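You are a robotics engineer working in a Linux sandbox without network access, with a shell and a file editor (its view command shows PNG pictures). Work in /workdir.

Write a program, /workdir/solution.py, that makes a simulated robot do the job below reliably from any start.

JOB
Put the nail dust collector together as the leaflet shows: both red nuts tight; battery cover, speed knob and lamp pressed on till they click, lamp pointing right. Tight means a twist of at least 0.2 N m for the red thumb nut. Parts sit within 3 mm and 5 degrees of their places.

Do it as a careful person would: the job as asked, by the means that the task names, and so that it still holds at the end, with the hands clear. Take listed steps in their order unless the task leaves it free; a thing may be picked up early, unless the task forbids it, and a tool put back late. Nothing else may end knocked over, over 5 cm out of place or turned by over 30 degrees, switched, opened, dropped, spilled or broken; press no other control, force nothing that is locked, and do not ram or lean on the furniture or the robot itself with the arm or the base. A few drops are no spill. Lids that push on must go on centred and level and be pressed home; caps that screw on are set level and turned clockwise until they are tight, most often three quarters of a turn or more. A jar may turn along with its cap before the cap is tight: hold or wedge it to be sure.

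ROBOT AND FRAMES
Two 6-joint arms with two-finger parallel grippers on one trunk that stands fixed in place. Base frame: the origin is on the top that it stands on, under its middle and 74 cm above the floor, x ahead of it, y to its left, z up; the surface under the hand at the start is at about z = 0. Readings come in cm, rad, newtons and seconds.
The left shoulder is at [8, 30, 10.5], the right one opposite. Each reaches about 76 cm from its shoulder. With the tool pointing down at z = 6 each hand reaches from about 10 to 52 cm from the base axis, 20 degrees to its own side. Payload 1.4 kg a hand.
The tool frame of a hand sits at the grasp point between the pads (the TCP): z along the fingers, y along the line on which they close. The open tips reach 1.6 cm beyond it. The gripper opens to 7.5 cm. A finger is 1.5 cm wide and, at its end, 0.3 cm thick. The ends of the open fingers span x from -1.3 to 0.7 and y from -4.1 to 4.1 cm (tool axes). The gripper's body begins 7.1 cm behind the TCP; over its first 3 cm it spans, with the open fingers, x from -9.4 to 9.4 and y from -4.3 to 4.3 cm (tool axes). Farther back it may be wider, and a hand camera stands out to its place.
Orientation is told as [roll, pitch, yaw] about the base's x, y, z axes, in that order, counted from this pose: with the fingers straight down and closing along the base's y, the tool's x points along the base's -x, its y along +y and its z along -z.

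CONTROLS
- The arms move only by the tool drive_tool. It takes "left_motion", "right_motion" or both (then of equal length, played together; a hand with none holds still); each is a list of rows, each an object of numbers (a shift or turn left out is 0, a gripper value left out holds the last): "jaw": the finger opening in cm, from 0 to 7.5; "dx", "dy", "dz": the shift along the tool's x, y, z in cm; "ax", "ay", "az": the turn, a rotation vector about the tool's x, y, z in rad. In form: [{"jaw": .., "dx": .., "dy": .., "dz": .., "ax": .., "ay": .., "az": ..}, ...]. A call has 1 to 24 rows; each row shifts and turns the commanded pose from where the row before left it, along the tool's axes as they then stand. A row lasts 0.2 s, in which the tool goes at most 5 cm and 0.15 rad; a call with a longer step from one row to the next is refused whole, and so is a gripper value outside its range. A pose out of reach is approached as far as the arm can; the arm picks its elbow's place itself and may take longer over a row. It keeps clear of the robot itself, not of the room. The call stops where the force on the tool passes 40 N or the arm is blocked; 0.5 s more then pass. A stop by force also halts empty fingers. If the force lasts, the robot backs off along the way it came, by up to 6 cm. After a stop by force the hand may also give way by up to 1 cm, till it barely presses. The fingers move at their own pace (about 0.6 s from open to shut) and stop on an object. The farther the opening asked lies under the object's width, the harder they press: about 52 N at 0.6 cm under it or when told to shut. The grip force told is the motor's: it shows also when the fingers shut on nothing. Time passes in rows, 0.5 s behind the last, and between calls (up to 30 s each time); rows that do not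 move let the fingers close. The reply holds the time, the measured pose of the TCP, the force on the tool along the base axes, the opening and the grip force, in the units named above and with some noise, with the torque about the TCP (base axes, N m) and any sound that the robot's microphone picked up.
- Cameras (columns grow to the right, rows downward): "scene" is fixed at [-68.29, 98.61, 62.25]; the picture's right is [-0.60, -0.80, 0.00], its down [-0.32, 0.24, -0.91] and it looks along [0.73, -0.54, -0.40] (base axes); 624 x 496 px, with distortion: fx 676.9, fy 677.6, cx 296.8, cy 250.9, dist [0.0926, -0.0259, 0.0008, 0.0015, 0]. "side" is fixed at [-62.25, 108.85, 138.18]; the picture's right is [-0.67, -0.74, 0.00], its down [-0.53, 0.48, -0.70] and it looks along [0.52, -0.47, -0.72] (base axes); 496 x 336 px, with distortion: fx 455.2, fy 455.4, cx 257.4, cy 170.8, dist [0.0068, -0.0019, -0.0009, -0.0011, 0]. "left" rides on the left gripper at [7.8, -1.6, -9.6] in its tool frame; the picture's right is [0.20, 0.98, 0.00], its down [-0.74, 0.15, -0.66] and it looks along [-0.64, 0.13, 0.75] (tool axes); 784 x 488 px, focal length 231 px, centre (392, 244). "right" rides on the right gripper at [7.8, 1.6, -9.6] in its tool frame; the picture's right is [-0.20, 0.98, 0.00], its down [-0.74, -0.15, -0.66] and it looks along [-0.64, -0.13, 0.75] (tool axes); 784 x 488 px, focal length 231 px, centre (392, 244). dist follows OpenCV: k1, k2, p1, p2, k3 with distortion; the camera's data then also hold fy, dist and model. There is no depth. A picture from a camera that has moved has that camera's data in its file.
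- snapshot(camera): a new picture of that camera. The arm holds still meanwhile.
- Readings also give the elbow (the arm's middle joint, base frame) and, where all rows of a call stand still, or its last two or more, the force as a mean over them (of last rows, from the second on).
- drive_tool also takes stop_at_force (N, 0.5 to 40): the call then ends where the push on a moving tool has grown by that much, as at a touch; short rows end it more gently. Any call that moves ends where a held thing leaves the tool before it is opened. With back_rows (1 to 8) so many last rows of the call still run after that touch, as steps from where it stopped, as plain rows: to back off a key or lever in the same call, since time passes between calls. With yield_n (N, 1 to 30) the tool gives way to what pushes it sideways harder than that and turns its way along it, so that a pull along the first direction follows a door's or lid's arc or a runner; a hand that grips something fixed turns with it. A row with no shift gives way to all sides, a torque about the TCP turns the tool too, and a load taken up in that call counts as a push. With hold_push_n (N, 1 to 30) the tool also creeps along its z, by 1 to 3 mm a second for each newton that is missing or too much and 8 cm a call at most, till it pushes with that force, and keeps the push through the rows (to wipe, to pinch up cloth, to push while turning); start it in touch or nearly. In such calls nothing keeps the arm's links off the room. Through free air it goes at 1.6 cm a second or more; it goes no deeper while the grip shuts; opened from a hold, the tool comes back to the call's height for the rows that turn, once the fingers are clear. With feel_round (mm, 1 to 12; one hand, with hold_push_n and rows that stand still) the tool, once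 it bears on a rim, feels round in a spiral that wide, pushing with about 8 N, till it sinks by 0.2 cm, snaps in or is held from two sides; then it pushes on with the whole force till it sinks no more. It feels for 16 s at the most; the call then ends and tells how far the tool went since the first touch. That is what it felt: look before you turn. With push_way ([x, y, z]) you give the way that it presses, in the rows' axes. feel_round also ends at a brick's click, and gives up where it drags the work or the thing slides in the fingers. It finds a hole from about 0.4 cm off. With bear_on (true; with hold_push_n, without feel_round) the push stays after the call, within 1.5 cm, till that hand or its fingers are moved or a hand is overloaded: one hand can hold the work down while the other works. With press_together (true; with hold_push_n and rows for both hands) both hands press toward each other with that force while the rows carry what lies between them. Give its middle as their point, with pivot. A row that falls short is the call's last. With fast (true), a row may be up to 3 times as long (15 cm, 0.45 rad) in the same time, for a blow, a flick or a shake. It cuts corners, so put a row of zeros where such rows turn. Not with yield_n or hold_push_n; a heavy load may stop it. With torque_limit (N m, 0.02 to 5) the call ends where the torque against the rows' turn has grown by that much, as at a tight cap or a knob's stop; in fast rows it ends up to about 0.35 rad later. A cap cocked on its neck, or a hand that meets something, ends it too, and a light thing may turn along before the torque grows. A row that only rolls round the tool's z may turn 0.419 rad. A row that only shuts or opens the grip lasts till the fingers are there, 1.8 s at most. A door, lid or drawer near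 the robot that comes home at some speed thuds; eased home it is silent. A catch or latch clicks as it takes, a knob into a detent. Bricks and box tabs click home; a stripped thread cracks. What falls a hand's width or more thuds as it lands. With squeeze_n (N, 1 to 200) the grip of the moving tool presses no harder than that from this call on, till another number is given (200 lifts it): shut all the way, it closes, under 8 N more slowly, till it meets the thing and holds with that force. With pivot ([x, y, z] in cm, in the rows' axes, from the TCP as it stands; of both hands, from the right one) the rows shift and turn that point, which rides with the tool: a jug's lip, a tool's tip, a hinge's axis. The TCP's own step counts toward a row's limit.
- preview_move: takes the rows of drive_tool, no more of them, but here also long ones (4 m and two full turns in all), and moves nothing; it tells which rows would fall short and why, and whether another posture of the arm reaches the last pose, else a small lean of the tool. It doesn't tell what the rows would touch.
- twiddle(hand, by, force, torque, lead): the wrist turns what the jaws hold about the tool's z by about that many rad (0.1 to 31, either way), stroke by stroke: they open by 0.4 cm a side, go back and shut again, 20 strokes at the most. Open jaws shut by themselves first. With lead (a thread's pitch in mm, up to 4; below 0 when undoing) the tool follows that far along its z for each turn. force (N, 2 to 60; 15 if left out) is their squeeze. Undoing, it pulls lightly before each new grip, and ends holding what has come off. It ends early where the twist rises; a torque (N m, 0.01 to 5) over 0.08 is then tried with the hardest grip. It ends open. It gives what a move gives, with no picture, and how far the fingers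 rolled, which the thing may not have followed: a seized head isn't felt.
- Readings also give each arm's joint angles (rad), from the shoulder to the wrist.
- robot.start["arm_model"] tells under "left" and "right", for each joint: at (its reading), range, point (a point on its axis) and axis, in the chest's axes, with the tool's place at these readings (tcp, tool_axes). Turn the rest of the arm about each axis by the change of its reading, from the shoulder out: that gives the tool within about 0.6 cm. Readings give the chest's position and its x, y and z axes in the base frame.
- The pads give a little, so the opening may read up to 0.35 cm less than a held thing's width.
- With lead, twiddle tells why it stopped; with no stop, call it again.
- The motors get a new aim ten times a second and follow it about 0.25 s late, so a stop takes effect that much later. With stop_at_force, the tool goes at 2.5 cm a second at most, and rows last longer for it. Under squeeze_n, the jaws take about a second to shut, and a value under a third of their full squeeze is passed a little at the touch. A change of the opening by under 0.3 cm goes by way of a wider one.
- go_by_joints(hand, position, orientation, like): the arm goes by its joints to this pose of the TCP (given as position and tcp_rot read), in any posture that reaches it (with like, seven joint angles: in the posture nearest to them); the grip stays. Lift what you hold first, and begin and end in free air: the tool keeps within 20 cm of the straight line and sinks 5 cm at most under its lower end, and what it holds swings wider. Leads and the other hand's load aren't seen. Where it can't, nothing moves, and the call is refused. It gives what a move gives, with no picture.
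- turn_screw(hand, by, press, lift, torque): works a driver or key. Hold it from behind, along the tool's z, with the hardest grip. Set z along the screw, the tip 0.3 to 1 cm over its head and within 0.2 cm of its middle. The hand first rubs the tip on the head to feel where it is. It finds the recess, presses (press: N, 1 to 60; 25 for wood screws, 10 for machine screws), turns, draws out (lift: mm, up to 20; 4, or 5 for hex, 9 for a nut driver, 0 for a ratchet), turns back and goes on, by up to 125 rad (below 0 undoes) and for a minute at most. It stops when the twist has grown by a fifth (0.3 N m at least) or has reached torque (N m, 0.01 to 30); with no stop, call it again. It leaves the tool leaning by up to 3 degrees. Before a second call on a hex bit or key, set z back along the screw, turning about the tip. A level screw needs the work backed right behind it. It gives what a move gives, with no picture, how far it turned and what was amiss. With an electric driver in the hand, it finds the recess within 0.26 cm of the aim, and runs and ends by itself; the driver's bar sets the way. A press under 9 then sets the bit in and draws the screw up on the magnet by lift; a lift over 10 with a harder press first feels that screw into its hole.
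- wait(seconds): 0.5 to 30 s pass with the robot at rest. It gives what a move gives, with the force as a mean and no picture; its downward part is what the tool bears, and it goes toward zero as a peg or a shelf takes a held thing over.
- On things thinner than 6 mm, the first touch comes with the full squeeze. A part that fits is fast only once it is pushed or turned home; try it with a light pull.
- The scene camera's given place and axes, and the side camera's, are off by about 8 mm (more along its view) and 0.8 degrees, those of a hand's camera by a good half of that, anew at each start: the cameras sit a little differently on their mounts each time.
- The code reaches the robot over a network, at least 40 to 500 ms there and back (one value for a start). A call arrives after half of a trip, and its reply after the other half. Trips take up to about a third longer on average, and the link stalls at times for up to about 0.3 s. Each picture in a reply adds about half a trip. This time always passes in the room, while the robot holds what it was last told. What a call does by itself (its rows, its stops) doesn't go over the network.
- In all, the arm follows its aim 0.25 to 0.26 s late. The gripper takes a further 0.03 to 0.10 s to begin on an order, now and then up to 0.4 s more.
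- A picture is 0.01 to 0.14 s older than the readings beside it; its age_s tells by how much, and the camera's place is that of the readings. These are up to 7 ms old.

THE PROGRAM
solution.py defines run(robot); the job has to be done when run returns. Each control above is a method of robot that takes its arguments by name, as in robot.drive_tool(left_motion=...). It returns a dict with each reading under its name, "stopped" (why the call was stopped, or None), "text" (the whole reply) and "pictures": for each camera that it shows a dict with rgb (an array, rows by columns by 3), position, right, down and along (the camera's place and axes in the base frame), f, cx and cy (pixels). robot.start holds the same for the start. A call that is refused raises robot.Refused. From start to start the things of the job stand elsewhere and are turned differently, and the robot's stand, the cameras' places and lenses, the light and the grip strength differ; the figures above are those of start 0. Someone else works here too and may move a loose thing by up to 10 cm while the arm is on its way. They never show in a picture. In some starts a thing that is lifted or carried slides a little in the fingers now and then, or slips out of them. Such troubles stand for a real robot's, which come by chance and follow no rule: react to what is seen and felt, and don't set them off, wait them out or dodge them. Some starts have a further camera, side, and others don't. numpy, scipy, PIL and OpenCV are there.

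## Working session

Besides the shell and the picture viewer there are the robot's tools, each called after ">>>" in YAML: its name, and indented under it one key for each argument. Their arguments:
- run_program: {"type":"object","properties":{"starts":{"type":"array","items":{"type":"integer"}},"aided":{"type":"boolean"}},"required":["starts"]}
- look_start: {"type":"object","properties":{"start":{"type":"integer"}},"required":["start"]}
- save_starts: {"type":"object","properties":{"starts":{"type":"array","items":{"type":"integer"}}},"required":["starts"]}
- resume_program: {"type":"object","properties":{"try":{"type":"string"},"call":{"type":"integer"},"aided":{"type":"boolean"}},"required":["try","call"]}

Start 0 reads:
t: 0.0
left_position: [39.68, 29.66, 11.67]
left_tcp_rot: [-0.003, 0.015, 0.0]
left_force: [0.2, -0.2, 0.7]
left_ft_torque: [-0.01, 0.0, -0.03]
left_finger_gap: 7.5
left_gripper_force: 0.0
left_joint angles: [0.007, 0.44, 0.0, 1.321, 1.395, 1.567, 0.007]
left_elbow: [19.2, 29.9, 34.41]
right_position: [39.64, -29.67, 12.22]
right_tcp_rot: [0.005, 0.026, 0.0]
right_force: [-0.7, -0.6, 0.0]
right_ft_torque: [0.01, -0.01, 0.02]
right_finger_gap: 7.5
right_gripper_force: 0.1
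right_joint angles: [0.007, 0.45, 0.0, 1.286, 1.431, 1.566, 0.007]
right_elbow: [19.49, -29.89, 34.31]
chest position: [-0.0, -0.01, 10.5]
chest axes: [[1.0, 0.0, 0.0], [0.0, 1.0, 0.0], [0.0, 0.0, 1.0]]
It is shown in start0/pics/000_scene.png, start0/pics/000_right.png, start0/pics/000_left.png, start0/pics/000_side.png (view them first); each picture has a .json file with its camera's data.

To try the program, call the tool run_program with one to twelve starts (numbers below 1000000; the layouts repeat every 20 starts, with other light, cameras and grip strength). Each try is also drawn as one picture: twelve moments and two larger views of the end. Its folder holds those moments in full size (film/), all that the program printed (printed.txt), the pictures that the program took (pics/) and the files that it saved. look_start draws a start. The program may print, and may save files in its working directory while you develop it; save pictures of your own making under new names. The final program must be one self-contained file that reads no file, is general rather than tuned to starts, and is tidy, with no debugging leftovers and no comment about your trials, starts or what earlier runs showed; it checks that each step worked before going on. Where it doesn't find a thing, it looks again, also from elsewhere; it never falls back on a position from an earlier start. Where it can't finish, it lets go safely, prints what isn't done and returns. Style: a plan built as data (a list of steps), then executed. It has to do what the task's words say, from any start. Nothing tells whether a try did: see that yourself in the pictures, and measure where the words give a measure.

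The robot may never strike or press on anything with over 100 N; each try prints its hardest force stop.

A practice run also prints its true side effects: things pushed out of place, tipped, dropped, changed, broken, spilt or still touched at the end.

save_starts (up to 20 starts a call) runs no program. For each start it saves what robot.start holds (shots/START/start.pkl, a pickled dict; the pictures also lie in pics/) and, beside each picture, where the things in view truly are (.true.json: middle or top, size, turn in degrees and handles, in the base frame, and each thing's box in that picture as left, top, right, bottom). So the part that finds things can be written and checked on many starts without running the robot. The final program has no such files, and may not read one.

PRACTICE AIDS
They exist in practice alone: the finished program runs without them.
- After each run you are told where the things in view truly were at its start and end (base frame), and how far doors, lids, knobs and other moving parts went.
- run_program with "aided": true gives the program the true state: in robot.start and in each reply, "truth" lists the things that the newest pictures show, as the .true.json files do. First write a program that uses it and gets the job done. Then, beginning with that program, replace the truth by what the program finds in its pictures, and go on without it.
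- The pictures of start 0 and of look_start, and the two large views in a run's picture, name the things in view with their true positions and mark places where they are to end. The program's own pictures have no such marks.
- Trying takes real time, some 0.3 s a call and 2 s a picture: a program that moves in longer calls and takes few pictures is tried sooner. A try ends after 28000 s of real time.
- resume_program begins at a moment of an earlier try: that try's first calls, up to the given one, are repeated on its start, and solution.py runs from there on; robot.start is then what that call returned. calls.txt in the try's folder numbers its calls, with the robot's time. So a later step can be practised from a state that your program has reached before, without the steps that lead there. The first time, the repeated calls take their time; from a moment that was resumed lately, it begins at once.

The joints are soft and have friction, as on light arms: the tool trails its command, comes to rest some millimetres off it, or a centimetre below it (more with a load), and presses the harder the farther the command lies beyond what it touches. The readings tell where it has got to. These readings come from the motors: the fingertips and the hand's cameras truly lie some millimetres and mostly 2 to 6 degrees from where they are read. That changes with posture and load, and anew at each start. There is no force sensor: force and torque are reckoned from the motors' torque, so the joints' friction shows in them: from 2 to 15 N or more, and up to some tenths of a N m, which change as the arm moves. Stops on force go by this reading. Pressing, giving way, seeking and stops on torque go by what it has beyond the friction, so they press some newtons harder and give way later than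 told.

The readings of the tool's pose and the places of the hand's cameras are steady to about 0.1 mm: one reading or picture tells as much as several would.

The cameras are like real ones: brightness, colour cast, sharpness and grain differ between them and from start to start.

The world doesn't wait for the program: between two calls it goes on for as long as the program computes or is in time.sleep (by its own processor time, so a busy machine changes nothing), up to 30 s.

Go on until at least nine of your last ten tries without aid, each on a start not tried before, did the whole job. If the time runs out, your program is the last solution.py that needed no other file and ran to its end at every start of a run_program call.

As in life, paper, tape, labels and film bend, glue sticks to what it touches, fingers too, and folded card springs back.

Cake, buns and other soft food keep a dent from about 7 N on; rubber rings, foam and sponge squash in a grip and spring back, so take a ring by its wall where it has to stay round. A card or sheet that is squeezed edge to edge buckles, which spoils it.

```bash
cd /workdir; ls -laR . | head -60; for f in start0/pics/*.json; do echo $f; cat $f; echo; done; nproc; free -g; python3 -V
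```

```text
.:
total 16
drwxr-xr-x  4 agent agent 4096 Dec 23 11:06 .
drwxr-xr-x 22 root  root  4096 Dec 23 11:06 ..
drwxr-xr-x  2 agent agent 4096 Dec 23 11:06 pics
drwxr-xr-x  3 agent agent 4096 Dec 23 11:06 start0

./pics:
total 8
drwxr-xr-x 2 agent agent 4096 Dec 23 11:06 .
drwxr-xr-x 4 agent agent 4096 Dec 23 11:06 ..

./start0:
total 12
drwxr-xr-x 3 agent agent 4096 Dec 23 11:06 .
drwxr-xr-x 4 agent agent 4096 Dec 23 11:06 ..
drwxr-xr-x 2 agent agent 4096 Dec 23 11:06 pics

./start0/pics:
total 1680
drwxr-xr-x 2 agent agent   4096 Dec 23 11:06 .
drwxr-xr-x 3 agent agent   4096 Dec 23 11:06 ..
-rw-r--r-- 1 agent agent    195 Jan  1  1970 000_left.json
-rw-r--r-- 1 agent agent 562048 Jan  1  1970 000_left.png
-rw-r--r-- 1 agent agent    197 Jan  1  1970 000_right.json
-rw-r--r-- 1 agent agent 478505 Jan  1  1970 000_right.png
-rw-r--r-- 1 agent agent    275 Jan  1  1970 000_scene.json
-rw-r--r-- 1 agent agent 388530 Jan  1  1970 000_scene.png
-rw-r--r-- 1 agent agent    278 Jan  1  1970 000_side.json
-rw-r--r-- 1 agent agent 260840 Jan  1  1970 000_side.png
start0/pics/000_left.json
{"position": [31.98, 27.96, 21.48], "right": [-0.2021, 0.9794, 0.0005], "down": [0.7491, 0.1542, 0.6442], "along": [0.6308, 0.1307, -0.7648], "f": 230.6, "cx": 392.0, "cy": 244.0, "age_s": 0.025}
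start0/pics/000_right.json
{"position": [32.06, -28.11, 22.17], "right": [0.2037, 0.979, -0.0001], "down": [0.7559, -0.1573, 0.6355], "along": [0.6221, -0.1296, -0.7722], "f": 230.6, "cx": 392.0, "cy": 244.0, "age_s": 0.041}
start0/pics/000_scene.json
{"position": [-68.29, 98.61, 62.25], "right": [-0.5957, -0.8032, 0.0], "down": [-0.3248, 0.2409, -0.9146], "along": [0.7346, -0.5448, -0.4043], "f": 676.9, "cx": 296.8, "cy": 250.9, "fy": 677.6, "dist": [0.0926, -0.0259, 0.0008, 0.0015, 0], "model": "radial", "age_s": 0.088}
start0/pics/000_side.json
{"position": [-62.25, 108.85, 138.18], "right": [-0.6711, -0.7414, 0.0], "down": [-0.5325, 0.482, -0.6957], "along": [0.5158, -0.4669, -0.7183], "f": 455.2, "cx": 257.4, "cy": 170.8, "fy": 455.4, "dist": [0.0068, -0.0019, -0.0009, -0.0011, 0], "model": "radial", "age_s": 0.056}
2
               total        used        free      shared  buff/cache   available
Mem:               3           0           3           0           0           3
Swap:              0           0           0
Python 3.13.15
```

View /workdir/start0/pics/000_scene.png

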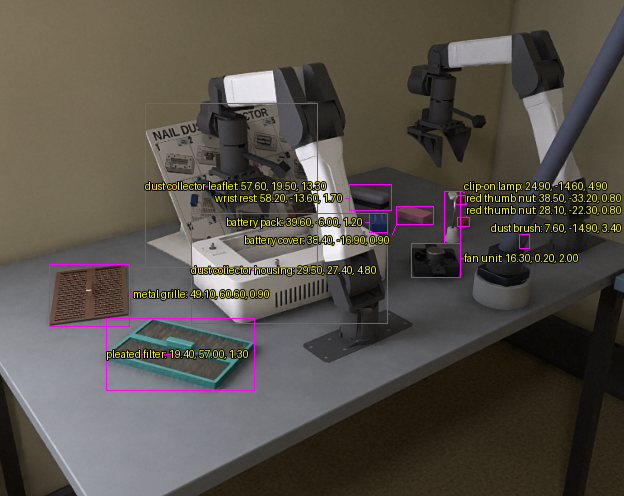

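View /workdir/start0/pics/000_right.png

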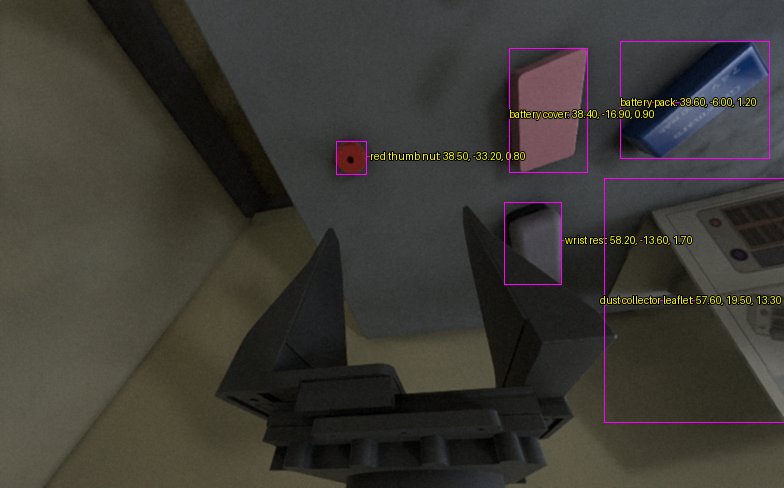

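View /workdir/start0/pics/000_left.png

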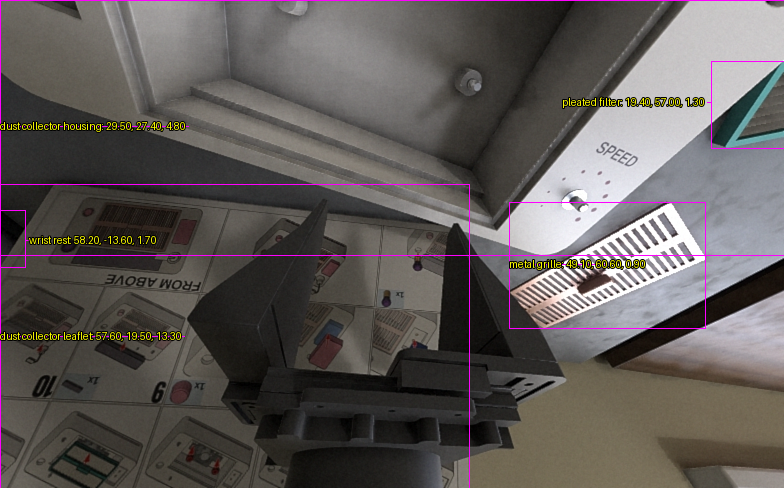

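View /workdir/start0/pics/000_side.png

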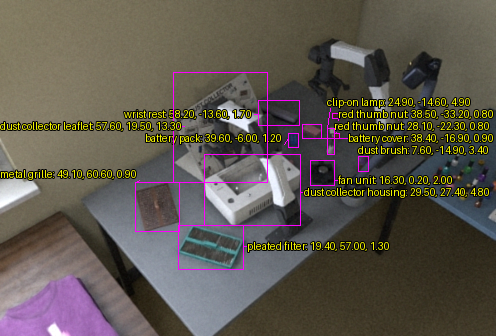

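>>> save_starts:
  starts: [0,1,2,3,4,5,6,7,8,9,10,11,12,13,14,15,16,17,18,19]

```text
shots/0: start.pkl, pics/000_scene.true.json, pics/000_right.true.json, pics/000_left.true.json, pics/000_side.true.json
shots/1: start.pkl, pics/000_scene.true.json, pics/000_right.true.json, pics/000_left.true.json, pics/000_side.true.json
shots/2: start.pkl, pics/000_scene.true.json, pics/000_right.true.json, pics/000_left.true.json, pics/000_side.true.json
shots/3: start.pkl, pics/000_scene.true.json, pics/000_right.true.json, pics/000_left.true.json, pics/000_side.true.json
shots/4: start.pkl, pics/000_scene.true.json, pics/000_right.true.json, pics/000_left.true.json, pics/000_side.true.json
shots/5: start.pkl, pics/000_scene.true.json, pics/000_right.true.json, pics/000_left.true.json, pics/000_side.true.json
shots/6: start.pkl, pics/000_scene.true.json, pics/000_right.true.json, pics/000_left.true.json, pics/000_side.true.json
shots/7: start.pkl, pics/000_scene.true.json, pics/000_right.true.json, pics/000_left.true.json, pics/000_side.true.json
shots/8: start.pkl, pics/000_scene.true.json, pics/000_right.true.json, pics/000_left.true.json, pics/000_side.true.json
shots/9: start.pkl, pics/000_scene.true.json, pics/000_right.true.json, pics/000_left.true.json, pics/000_side.true.json
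shots/10: start.pkl, pics/000_scene.true.json, pics/000_right.true.json, pics/000_left.true.json, pics/000_side.true.json
shots/11: start.pkl, pics/000_scene.true.json, pics/000_right.true.json, pics/000_left.true.json, pics/000_side.true.json
shots/12: start.pkl, pics/000_scene.true.json, pics/000_right.true.json, pics/000_left.true.json, pics/000_side.true.json
shots/13: start.pkl, pics/000_scene.true.json, pics/000_right.true.json, pics/000_left.true.json, pics/000_side.true.json
shots/14: start.pkl, pics/000_scene.true.json, pics/000_right.true.json, pics/000_left.true.json, pics/000_side.true.json
shots/15: start.pkl, pics/000_scene.true.json, pics/000_right.true.json, pics/000_left.true.json, pics/000_side.true.json
shots/16: start.pkl, pics/000_scene.true.json, pics/000_right.true.json, pics/000_left.true.json, pics/000_side.true.json
shots/17: start.pkl, pics/000_scene.true.json, pics/000_right.true.json, pics/000_left.true.json, pics/000_side.true.json
shots/18: start.pkl, pics/000_scene.true.json, pics/000_right.true.json, pics/000_left.true.json, pics/000_side.true.json
shots/19: start.pkl, pics/000_scene.true.json, pics/000_right.true.json, pics/000_left.true.json, pics/000_side.true.json
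```

```bash
cd /workdir; ls shots/0 shots/0/pics; for f in shots/0/pics/*.true.json; do echo $f; cat $f; echo; done; python3 -c "
import pickle
d=pickle.load(open('shots/0/start.pkl','rb'))
for k,v in d.items():
    if k=='pictures':
        for c,p in v.items(): print(c,{a:(b.shape if a=='rgb' else b) for a,b in p.items()})
    else: print(k,repr(v))
"; pip list 2>/dev/null
```

```text
shots/0:
pics
start.pkl

shots/0/pics:
000_left.json
000_left.png
000_left.true.json
000_right.json
000_right.png
000_right.true.json
000_scene.json
000_scene.png
000_scene.true.json
000_side.json
000_side.png
000_side.true.json
shots/0/pics/000_left.true.json
{"time_s": 0.0, "things": [{"name": "dust collector housing", "centre": [29.5, 27.4, 4.8], "size": [33.2, 20.0, 9.6], "yaw": 85.0, "tilt": 0, "foot_top_z": [0.0, 9.6], "box": [0, 0, 784, 255]}, {"name": "fan unit", "centre": [16.3, 0.2, 2.0], "size": [14.2, 8.8, 4.0], "yaw": 140.0, "tilt": 0, "foot_top_z": [0.0, 4.0]}, {"name": "pleated filter", "centre": [19.4, 57.0, 1.3], "size": [20.4, 12.4, 2.5], "yaw": -152.0, "tilt": 0, "foot_top_z": [0.0, 2.5], "box": [711, 61, 784, 148]}, {"name": "metal grille", "centre": [49.1, 60.6, 0.9], "size": [21.4, 13.4, 1.8], "yaw": 158.0, "tilt": 0, "foot_top_z": [0.0, 1.8], "box": [509, 202, 705, 328]}, {"name": "battery pack", "centre": [39.6, -6.0, 1.2], "size": [3.6, 7.0, 2.3], "yaw": -130.0, "tilt": 0, "foot_top_z": [0.0, 2.3]}, {"name": "dust brush", "centre": [7.6, -14.9, 3.4], "size": [3.6, 3.6, 6.8], "yaw": -162.0, "tilt": 0, "foot_top_z": [0.0, 6.8]}, {"name": "wrist rest", "centre": [58.2, -13.6, 1.7], "size": [22.2, 4.8, 3.4], "yaw": -165.0, "tilt": 0, "foot_top_z": [0.0, 3.4], "box": [0, 210, 25, 267]}, {"name": "red thumb nut", "centre": [38.5, -33.2, 0.8], "size": [2.6, 2.6, 1.6],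 "yaw": 54.0, "tilt": 0, "foot_top_z": [0.0, 1.6]}, {"name": "red thumb nut", "centre": [28.1, -22.3, 0.8], "size": [2.6, 2.6, 1.6], "yaw": 95.0, "tilt": 0, "foot_top_z": [0.0, 1.6]}, {"name": "battery cover", "centre": [38.4, -16.9, 0.9], "size": [4.4, 7.7, 1.7], "yaw": -79.0, "tilt": 0, "foot_top_z": [0.0, 1.7]}, {"name": "clip-on lamp", "centre": [24.9, -14.6, 4.9], "size": [6.7, 3.4, 9.8], "yaw": -42.0, "tilt": 0, "foot_top_z": [0.0, 9.8]}, {"name": "dust collector leaflet", "centre": [57.6, 19.5, 13.3], "size": [42.0, 19.3, 26.5], "yaw": -82.0, "tilt": 0, "foot_top_z": [0.0, 26.5], "box": [0, 184, 469, 488]}]}
shots/0/pics/000_right.true.json
{"time_s": 0.0, "things": [{"name": "dust collector housing", "centre": [29.5, 27.4, 4.8], "size": [33.2, 20.0, 9.6], "yaw": 85.0, "tilt": 0, "foot_top_z": [0.0, 9.6]}, {"name": "fan unit", "centre": [16.3, 0.2, 2.0], "size": [14.2, 8.8, 4.0], "yaw": 140.0, "tilt": 0, "foot_top_z": [0.0, 4.0]}, {"name": "pleated filter", "centre": [19.4, 57.0, 1.3], "size": [20.4, 12.4, 2.5], "yaw": -152.0, "tilt": 0, "foot_top_z": [0.0, 2.5]}, {"name": "metal grille", "centre": [49.1, 60.6, 0.9], "size": [21.4, 13.4, 1.8], "yaw": 158.0, "tilt": 0, "foot_top_z": [0.0, 1.8]}, {"name": "battery pack", "centre": [39.6, -6.0, 1.2], "size": [3.6, 7.0, 2.3], "yaw": -130.0, "tilt": 0, "foot_top_z": [0.0, 2.3], "box": [620, 41, 769, 158]}, {"name": "dust brush", "centre": [7.6, -14.9, 3.4], "size": [3.6, 3.6, 6.8], "yaw": -162.0, "tilt": 0, "foot_top_z": [0.0, 6.8]}, {"name": "wrist rest", "centre": [58.2, -13.6, 1.7], "size": [22.2, 4.8, 3.4], "yaw": -165.0, "tilt": 0, "foot_top_z": [0.0, 3.4], "box": [504, 202, 561, 284]}, {"name": "red thumb nut", "centre": [38.5, -33.2, 0.8], "size": [2.6, 2.6, 1.6], "yaw": 54.0, "tilt": 0, "foot_top_z": [0.0, 1.6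], "box": [336, 141, 366, 174]}, {"name": "red thumb nut", "centre": [28.1, -22.3, 0.8], "size": [2.6, 2.6, 1.6], "yaw": 95.0, "tilt": 0, "foot_top_z": [0.0, 1.6]}, {"name": "battery cover", "centre": [38.4, -16.9, 0.9], "size": [4.4, 7.7, 1.7], "yaw": -79.0, "tilt": 0, "foot_top_z": [0.0, 1.7], "box": [509, 48, 587, 172]}, {"name": "clip-on lamp", "centre": [24.9, -14.6, 4.9], "size": [6.7, 3.4, 9.8], "yaw": -42.0, "tilt": 0, "foot_top_z": [0.0, 9.8]}, {"name": "dust collector leaflet", "centre": [57.6, 19.5, 13.3], "size": [42.0, 19.3, 26.5], "yaw": -82.0, "tilt": 0, "foot_top_z": [0.0, 26.5], "box": [604, 178, 784, 422]}]}
shots/0/pics/000_scene.true.json
{"time_s": 0.0, "things": [{"name": "dust collector housing", "centre": [29.5, 27.4, 4.8], "size": [33.2, 20.0, 9.6], "yaw": 85.0, "tilt": 0, "foot_top_z": [0.0, 9.6], "box": [191, 213, 387, 323]}, {"name": "fan unit", "centre": [16.3, 0.2, 2.0], "size": [14.2, 8.8, 4.0], "yaw": 140.0, "tilt": 0, "foot_top_z": [0.0, 4.0], "box": [411, 243, 460, 277]}, {"name": "pleated filter", "centre": [19.4, 57.0, 1.3], "size": [20.4, 12.4, 2.5], "yaw": -152.0, "tilt": 0, "foot_top_z": [0.0, 2.5], "box": [106, 318, 254, 390]}, {"name": "metal grille", "centre": [49.1, 60.6, 0.9], "size": [21.4, 13.4, 1.8], "yaw": 158.0, "tilt": 0, "foot_top_z": [0.0, 1.8], "box": [49, 264, 129, 326]}, {"name": "battery pack", "centre": [39.6, -6.0, 1.2], "size": [3.6, 7.0, 2.3], "yaw": -130.0, "tilt": 0, "foot_top_z": [0.0, 2.3], "box": [369, 213, 387, 232]}, {"name": "dust brush", "centre": [7.6, -14.9, 3.4], "size": [3.6, 3.6, 6.8], "yaw": -162.0, "tilt": 0, "foot_top_z": [0.0, 6.8], "box": [519, 234, 529, 248]}, {"name": "wrist rest", "centre": [58.2, -13.6, 1.7], "size": [22.2, 4.8, 3.4], "yaw": -165.0, "tilt": 0, "foot_top_z": [0.0, 3.4], "box":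 [349, 184, 391, 210]}, {"name": "red thumb nut", "centre": [38.5, -33.2, 0.8], "size": [2.6, 2.6, 1.6], "yaw": 54.0, "tilt": 0, "foot_top_z": [0.0, 1.6], "box": [455, 195, 465, 204]}, {"name": "red thumb nut", "centre": [28.1, -22.3, 0.8], "size": [2.6, 2.6, 1.6], "yaw": 95.0, "tilt": 0, "foot_top_z": [0.0, 1.6], "box": [457, 217, 469, 226]}, {"name": "battery cover", "centre": [38.4, -16.9, 0.9], "size": [4.4, 7.7, 1.7], "yaw": -79.0, "tilt": 0, "foot_top_z": [0.0, 1.7], "box": [396, 206, 433, 224]}, {"name": "clip-on lamp", "centre": [24.9, -14.6, 4.9], "size": [6.7, 3.4, 9.8], "yaw": -42.0, "tilt": 0, "foot_top_z": [0.0, 9.8], "box": [444, 191, 460, 243]}, {"name": "dust collector leaflet", "centre": [57.6, 19.5, 13.3], "size": [42.0, 19.3, 26.5], "yaw": -82.0, "tilt": 0, "foot_top_z": [0.0, 26.5], "box": [145, 103, 317, 267]}]}
shots/0/pics/000_side.true.json
{"time_s": 0.0, "things": [{"name": "dust collector housing", "centre": [29.5, 27.4, 4.8], "size": [33.2, 20.0, 9.6], "yaw": 85.0, "tilt": 0, "foot_top_z": [0.0, 9.6], "box": [204, 154, 300, 225]}, {"name": "fan unit", "centre": [16.3, 0.2, 2.0], "size": [14.2, 8.8, 4.0], "yaw": 140.0, "tilt": 0, "foot_top_z": [0.0, 4.0], "box": [310, 160, 334, 185]}, {"name": "pleated filter", "centre": [19.4, 57.0, 1.3], "size": [20.4, 12.4, 2.5], "yaw": -152.0, "tilt": 0, "foot_top_z": [0.0, 2.5], "box": [178, 225, 243, 269]}, {"name": "metal grille", "centre": [49.1, 60.6, 0.9], "size": [21.4, 13.4, 1.8], "yaw": 158.0, "tilt": 0, "foot_top_z": [0.0, 1.8], "box": [135, 182, 179, 231]}, {"name": "battery pack", "centre": [39.6, -6.0, 1.2], "size": [3.6, 7.0, 2.3], "yaw": -130.0, "tilt": 0, "foot_top_z": [0.0, 2.3], "box": [288, 133, 298, 147]}, {"name": "dust brush", "centre": [7.6, -14.9, 3.4], "size": [3.6, 3.6, 6.8], "yaw":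 -162.0, "tilt": 0, "foot_top_z": [0.0, 6.8], "box": [358, 156, 368, 171]}, {"name": "wrist rest", "centre": [58.2, -13.6, 1.7], "size": [22.2, 4.8, 3.4], "yaw": -165.0, "tilt": 0, "foot_top_z": [0.0, 3.4], "box": [258, 100, 299, 125]}, {"name": "red thumb nut", "centre": [38.5, -33.2, 0.8], "size": [2.6, 2.6, 1.6], "yaw": 54.0, "tilt": 0, "foot_top_z": [0.0, 1.6], "box": [332, 113, 338, 118]}, {"name": "red thumb nut", "centre": [28.1, -22.3, 0.8], "size": [2.6, 2.6, 1.6], "yaw": 95.0, "tilt": 0, "foot_top_z": [0.0, 1.6], "box": [334, 133, 339, 138]}, {"name": "battery cover", "centre": [38.4, -16.9, 0.9], "size": [4.4, 7.7, 1.7], "yaw": -79.0, "tilt": 0, "foot_top_z": [0.0, 1.7], "box": [302, 124, 321, 138]}, {"name": "clip-on lamp", "centre": [24.9, -14.6, 4.9], "size": [6.7, 3.4, 9.8], "yaw": -42.0, "tilt": 0, "foot_top_z": [0.0, 9.8], "box": [327, 128, 334, 154]}, {"name": "dust collector leaflet", "centre": [57.6, 19.5, 13.3], "size": [42.0, 19.3, 26.5], "yaw": -82.0, "tilt": 0, "foot_top_z": [0.0, 26.5], "box": [173, 72, 267, 182]}]}
stopped None
text 't: 0.0\nleft_position: [39.68, 29.66, 11.67]\nleft_tcp_rot: [-0.003, 0.015, 0.0]\nleft_force: [0.2, -0.2, 0.7]\nleft_ft_torque: [-0.01, 0.0, -0.03]\nleft_finger_gap: 7.5\nleft_gripper_force: 0.0\nleft_joint angles: [0.007, 0.44, 0.0, 1.321, 1.395, 1.567, 0.007]\nleft_elbow: [19.2, 29.9, 34.41]\nright_position: [39.64, -29.67, 12.22]\nright_tcp_rot: [0.005, 0.026, 0.0]\nright_force: [-0.7, -0.6, 0.0]\nright_ft_torque: [0.01, -0.01, 0.02]\nright_finger_gap: 7.5\nright_gripper_force: 0.1\nright_joint angles: [0.007, 0.45, 0.0, 1.286, 1.431, 1.566, 0.007]\nright_elbow: [19.49, -29.89, 34.31]\nchest position: [-0.0, -0.01, 10.5]\nchest axes: [[1.0, 0.0, 0.0], [0.0, 1.0, 0.0], [0.0, 0.0, 1.0]]'
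t 0.0
left_position [39.68, 29.66, 11.67]
left_tcp_rot [-0.003, 0.015, 0.0]
left_force [0.2, -0.2, 0.7]
left_ft_torque [-0.01, 0.0, -0.03]
left_finger_gap 7.5
left_gripper_force 0.0
left_joint angles [0.007, 0.44, 0.0, 1.321, 1.395, 1.567, 0.007]
left_elbow [19.2, 29.9, 34.41]
right_position [39.64, -29.67, 12.22]
right_tcp_rot [0.005, 0.026, 0.0]
right_force [-0.7, -0.6, 0.0]
right_ft_torque [0.01, -0.01, 0.02]
right_finger_gap 7.5
right_gripper_force 0.1
right_joint angles [0.007, 0.45, 0.0, 1.286, 1.431, 1.566, 0.007]
right_elbow [19.49, -29.89, 34.31]
chest position [-0.0, -0.01, 10.5]
chest axes [[1.0, 0.0, 0.0], [0.0, 1.0, 0.0], [0.0, 0.0, 1.0]]
scene {'position': array([-68.29,  98.61,  62.25]), 'right': array([-0.5957, -0.8032,  0.    ]), 'down': array([-0.3248,  0.2409, -0.9146]), 'along': array([ 0.7346, -0.5448, -0.4043]), 'f': 676.9, 'cx': 296.8, 'cy': 250.9, 'fy': 677.6, 'dist': array([ 0.0926, -0.0259,  0.0008,  0.0015,  0.    ]), 'model': 'radial', 'age_s': 0.088, 'rgb': (496, 624, 3)}
right {'position': array([ 32.06, -28.11,  22.17]), 'right': array([ 2.037e-01,  9.790e-01, -1.000e-04]), 'down': array([ 0.7559, -0.1573,  0.6355]), 'along': array([ 0.6221, -0.1296, -0.7722]), 'f': 230.6, 'cx': 392.0, 'cy': 244.0, 'age_s': 0.041, 'rgb': (488, 784, 3)}
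left {'position': array([31.98, 27.96, 21.48]), 'right': array([-2.021e-01,  9.794e-01,  5.000e-04]), 'down': array([0.7491, 0.1542, 0.6442]), 'along': array([ 0.6308,  0.1307, -0.7648]), 'f': 230.6, 'cx': 392.0, 'cy': 244.0, 'age_s': 0.025, 'rgb': (488, 784, 3)}
side {'position': array([-62.25, 108.85, 138.18]), 'right': array([-0.6711, -0.7414,  0.    ]), 'down': array([-0.5325,  0.482 , -0.6957]), 'along': array([ 0.5158, -0.4669, -0.7183]), 'f': 455.2, 'cx': 257.4, 'cy': 170.8, 'fy': 455.4, 'dist': array([ 0.0068, -0.0019, -0.0009, -0.0011,  0.    ]), 'model': 'radial', 'age_s': 0.056, 'rgb': (336, 496, 3)}
arm_model {'left': {'at': [0.00681, 0.44, 0.0, 1.32156, 1.39504, 1.56678, 0.00681], 'range': [[-2.58309, 3.01942], [-1.53589, 2.05949], [0.0, 0.0], [0.03491, 3.05433], [-1.53589, 1.53589], [0.03491, 3.10669], [-2.05949, 2.05949]], 'point': [[6.0, 30.0, -4.09], [8.0, 29.98, 0.0], [8.0, 29.98, 0.0], [19.25, 29.91, 23.89], [44.44, 29.74, 25.13], [48.28, 29.71, 17.68], [44.27, 29.73, 14.2]], 'axis': [[0.0, 0.0, -1.0], [0.0068, 1.0, 0.0], [0.0, 0.0, 0.0], [0.0068, 1.0, 0.0], [0.0068, 1.0, 0.0], [0.9999, -0.0068, -0.015], [0.0151, 0.004, 0.9999]], 'slides': [False, False, False, False, False, False, False], 'tcp': [39.68, 29.67, 1.17], 'tool_axes': [[-0.9999, 0.0, 0.0151], [0.0, 1.0, -0.004], [-0.0151, -0.004, -0.9999]]}, 'right': {'at': [0.00681, 0.45099, 0.0, 1.28578, 1.43117, 1.56608, 0.00681], 'range': [[-2.58309, 3.01942], [-1.53589, 2.05949], [0.0, 0.0], [0.03491, 3.05433], [-1.53589, 1.53589], [0.03491, 3.10669], [-2.05949, 2.05949]], 'point': [[6.0, -30.0, -4.09], [8.0, -29.98, 0.0], [8.0, -29.98, 0.0], [19.5, -29.91, 23.76], [44.66, -29.74, 25.64], [48.41, -29.71, 18.13], [44.37, -29.72, 14.71]], 'axis': [[0.0, 0.0, 1.0], [-0.0067, 1.0, 0.0], [0.0, 0.0, 0.0], [-0.0067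, 1.0, 0.0], [-0.0067, 1.0, 0.0], [-0.9996, -0.0067, 0.0263], [-0.0263, 0.0046, -0.9996]], 'slides': [False, False, False, False, False, False, False], 'tcp': [39.63, -29.66, 1.73], 'tool_axes': [[-0.9997, 0.0, 0.0263], [0.0001, 1.0, 0.0046], [-0.0263, 0.0046, -0.9996]]}}
```

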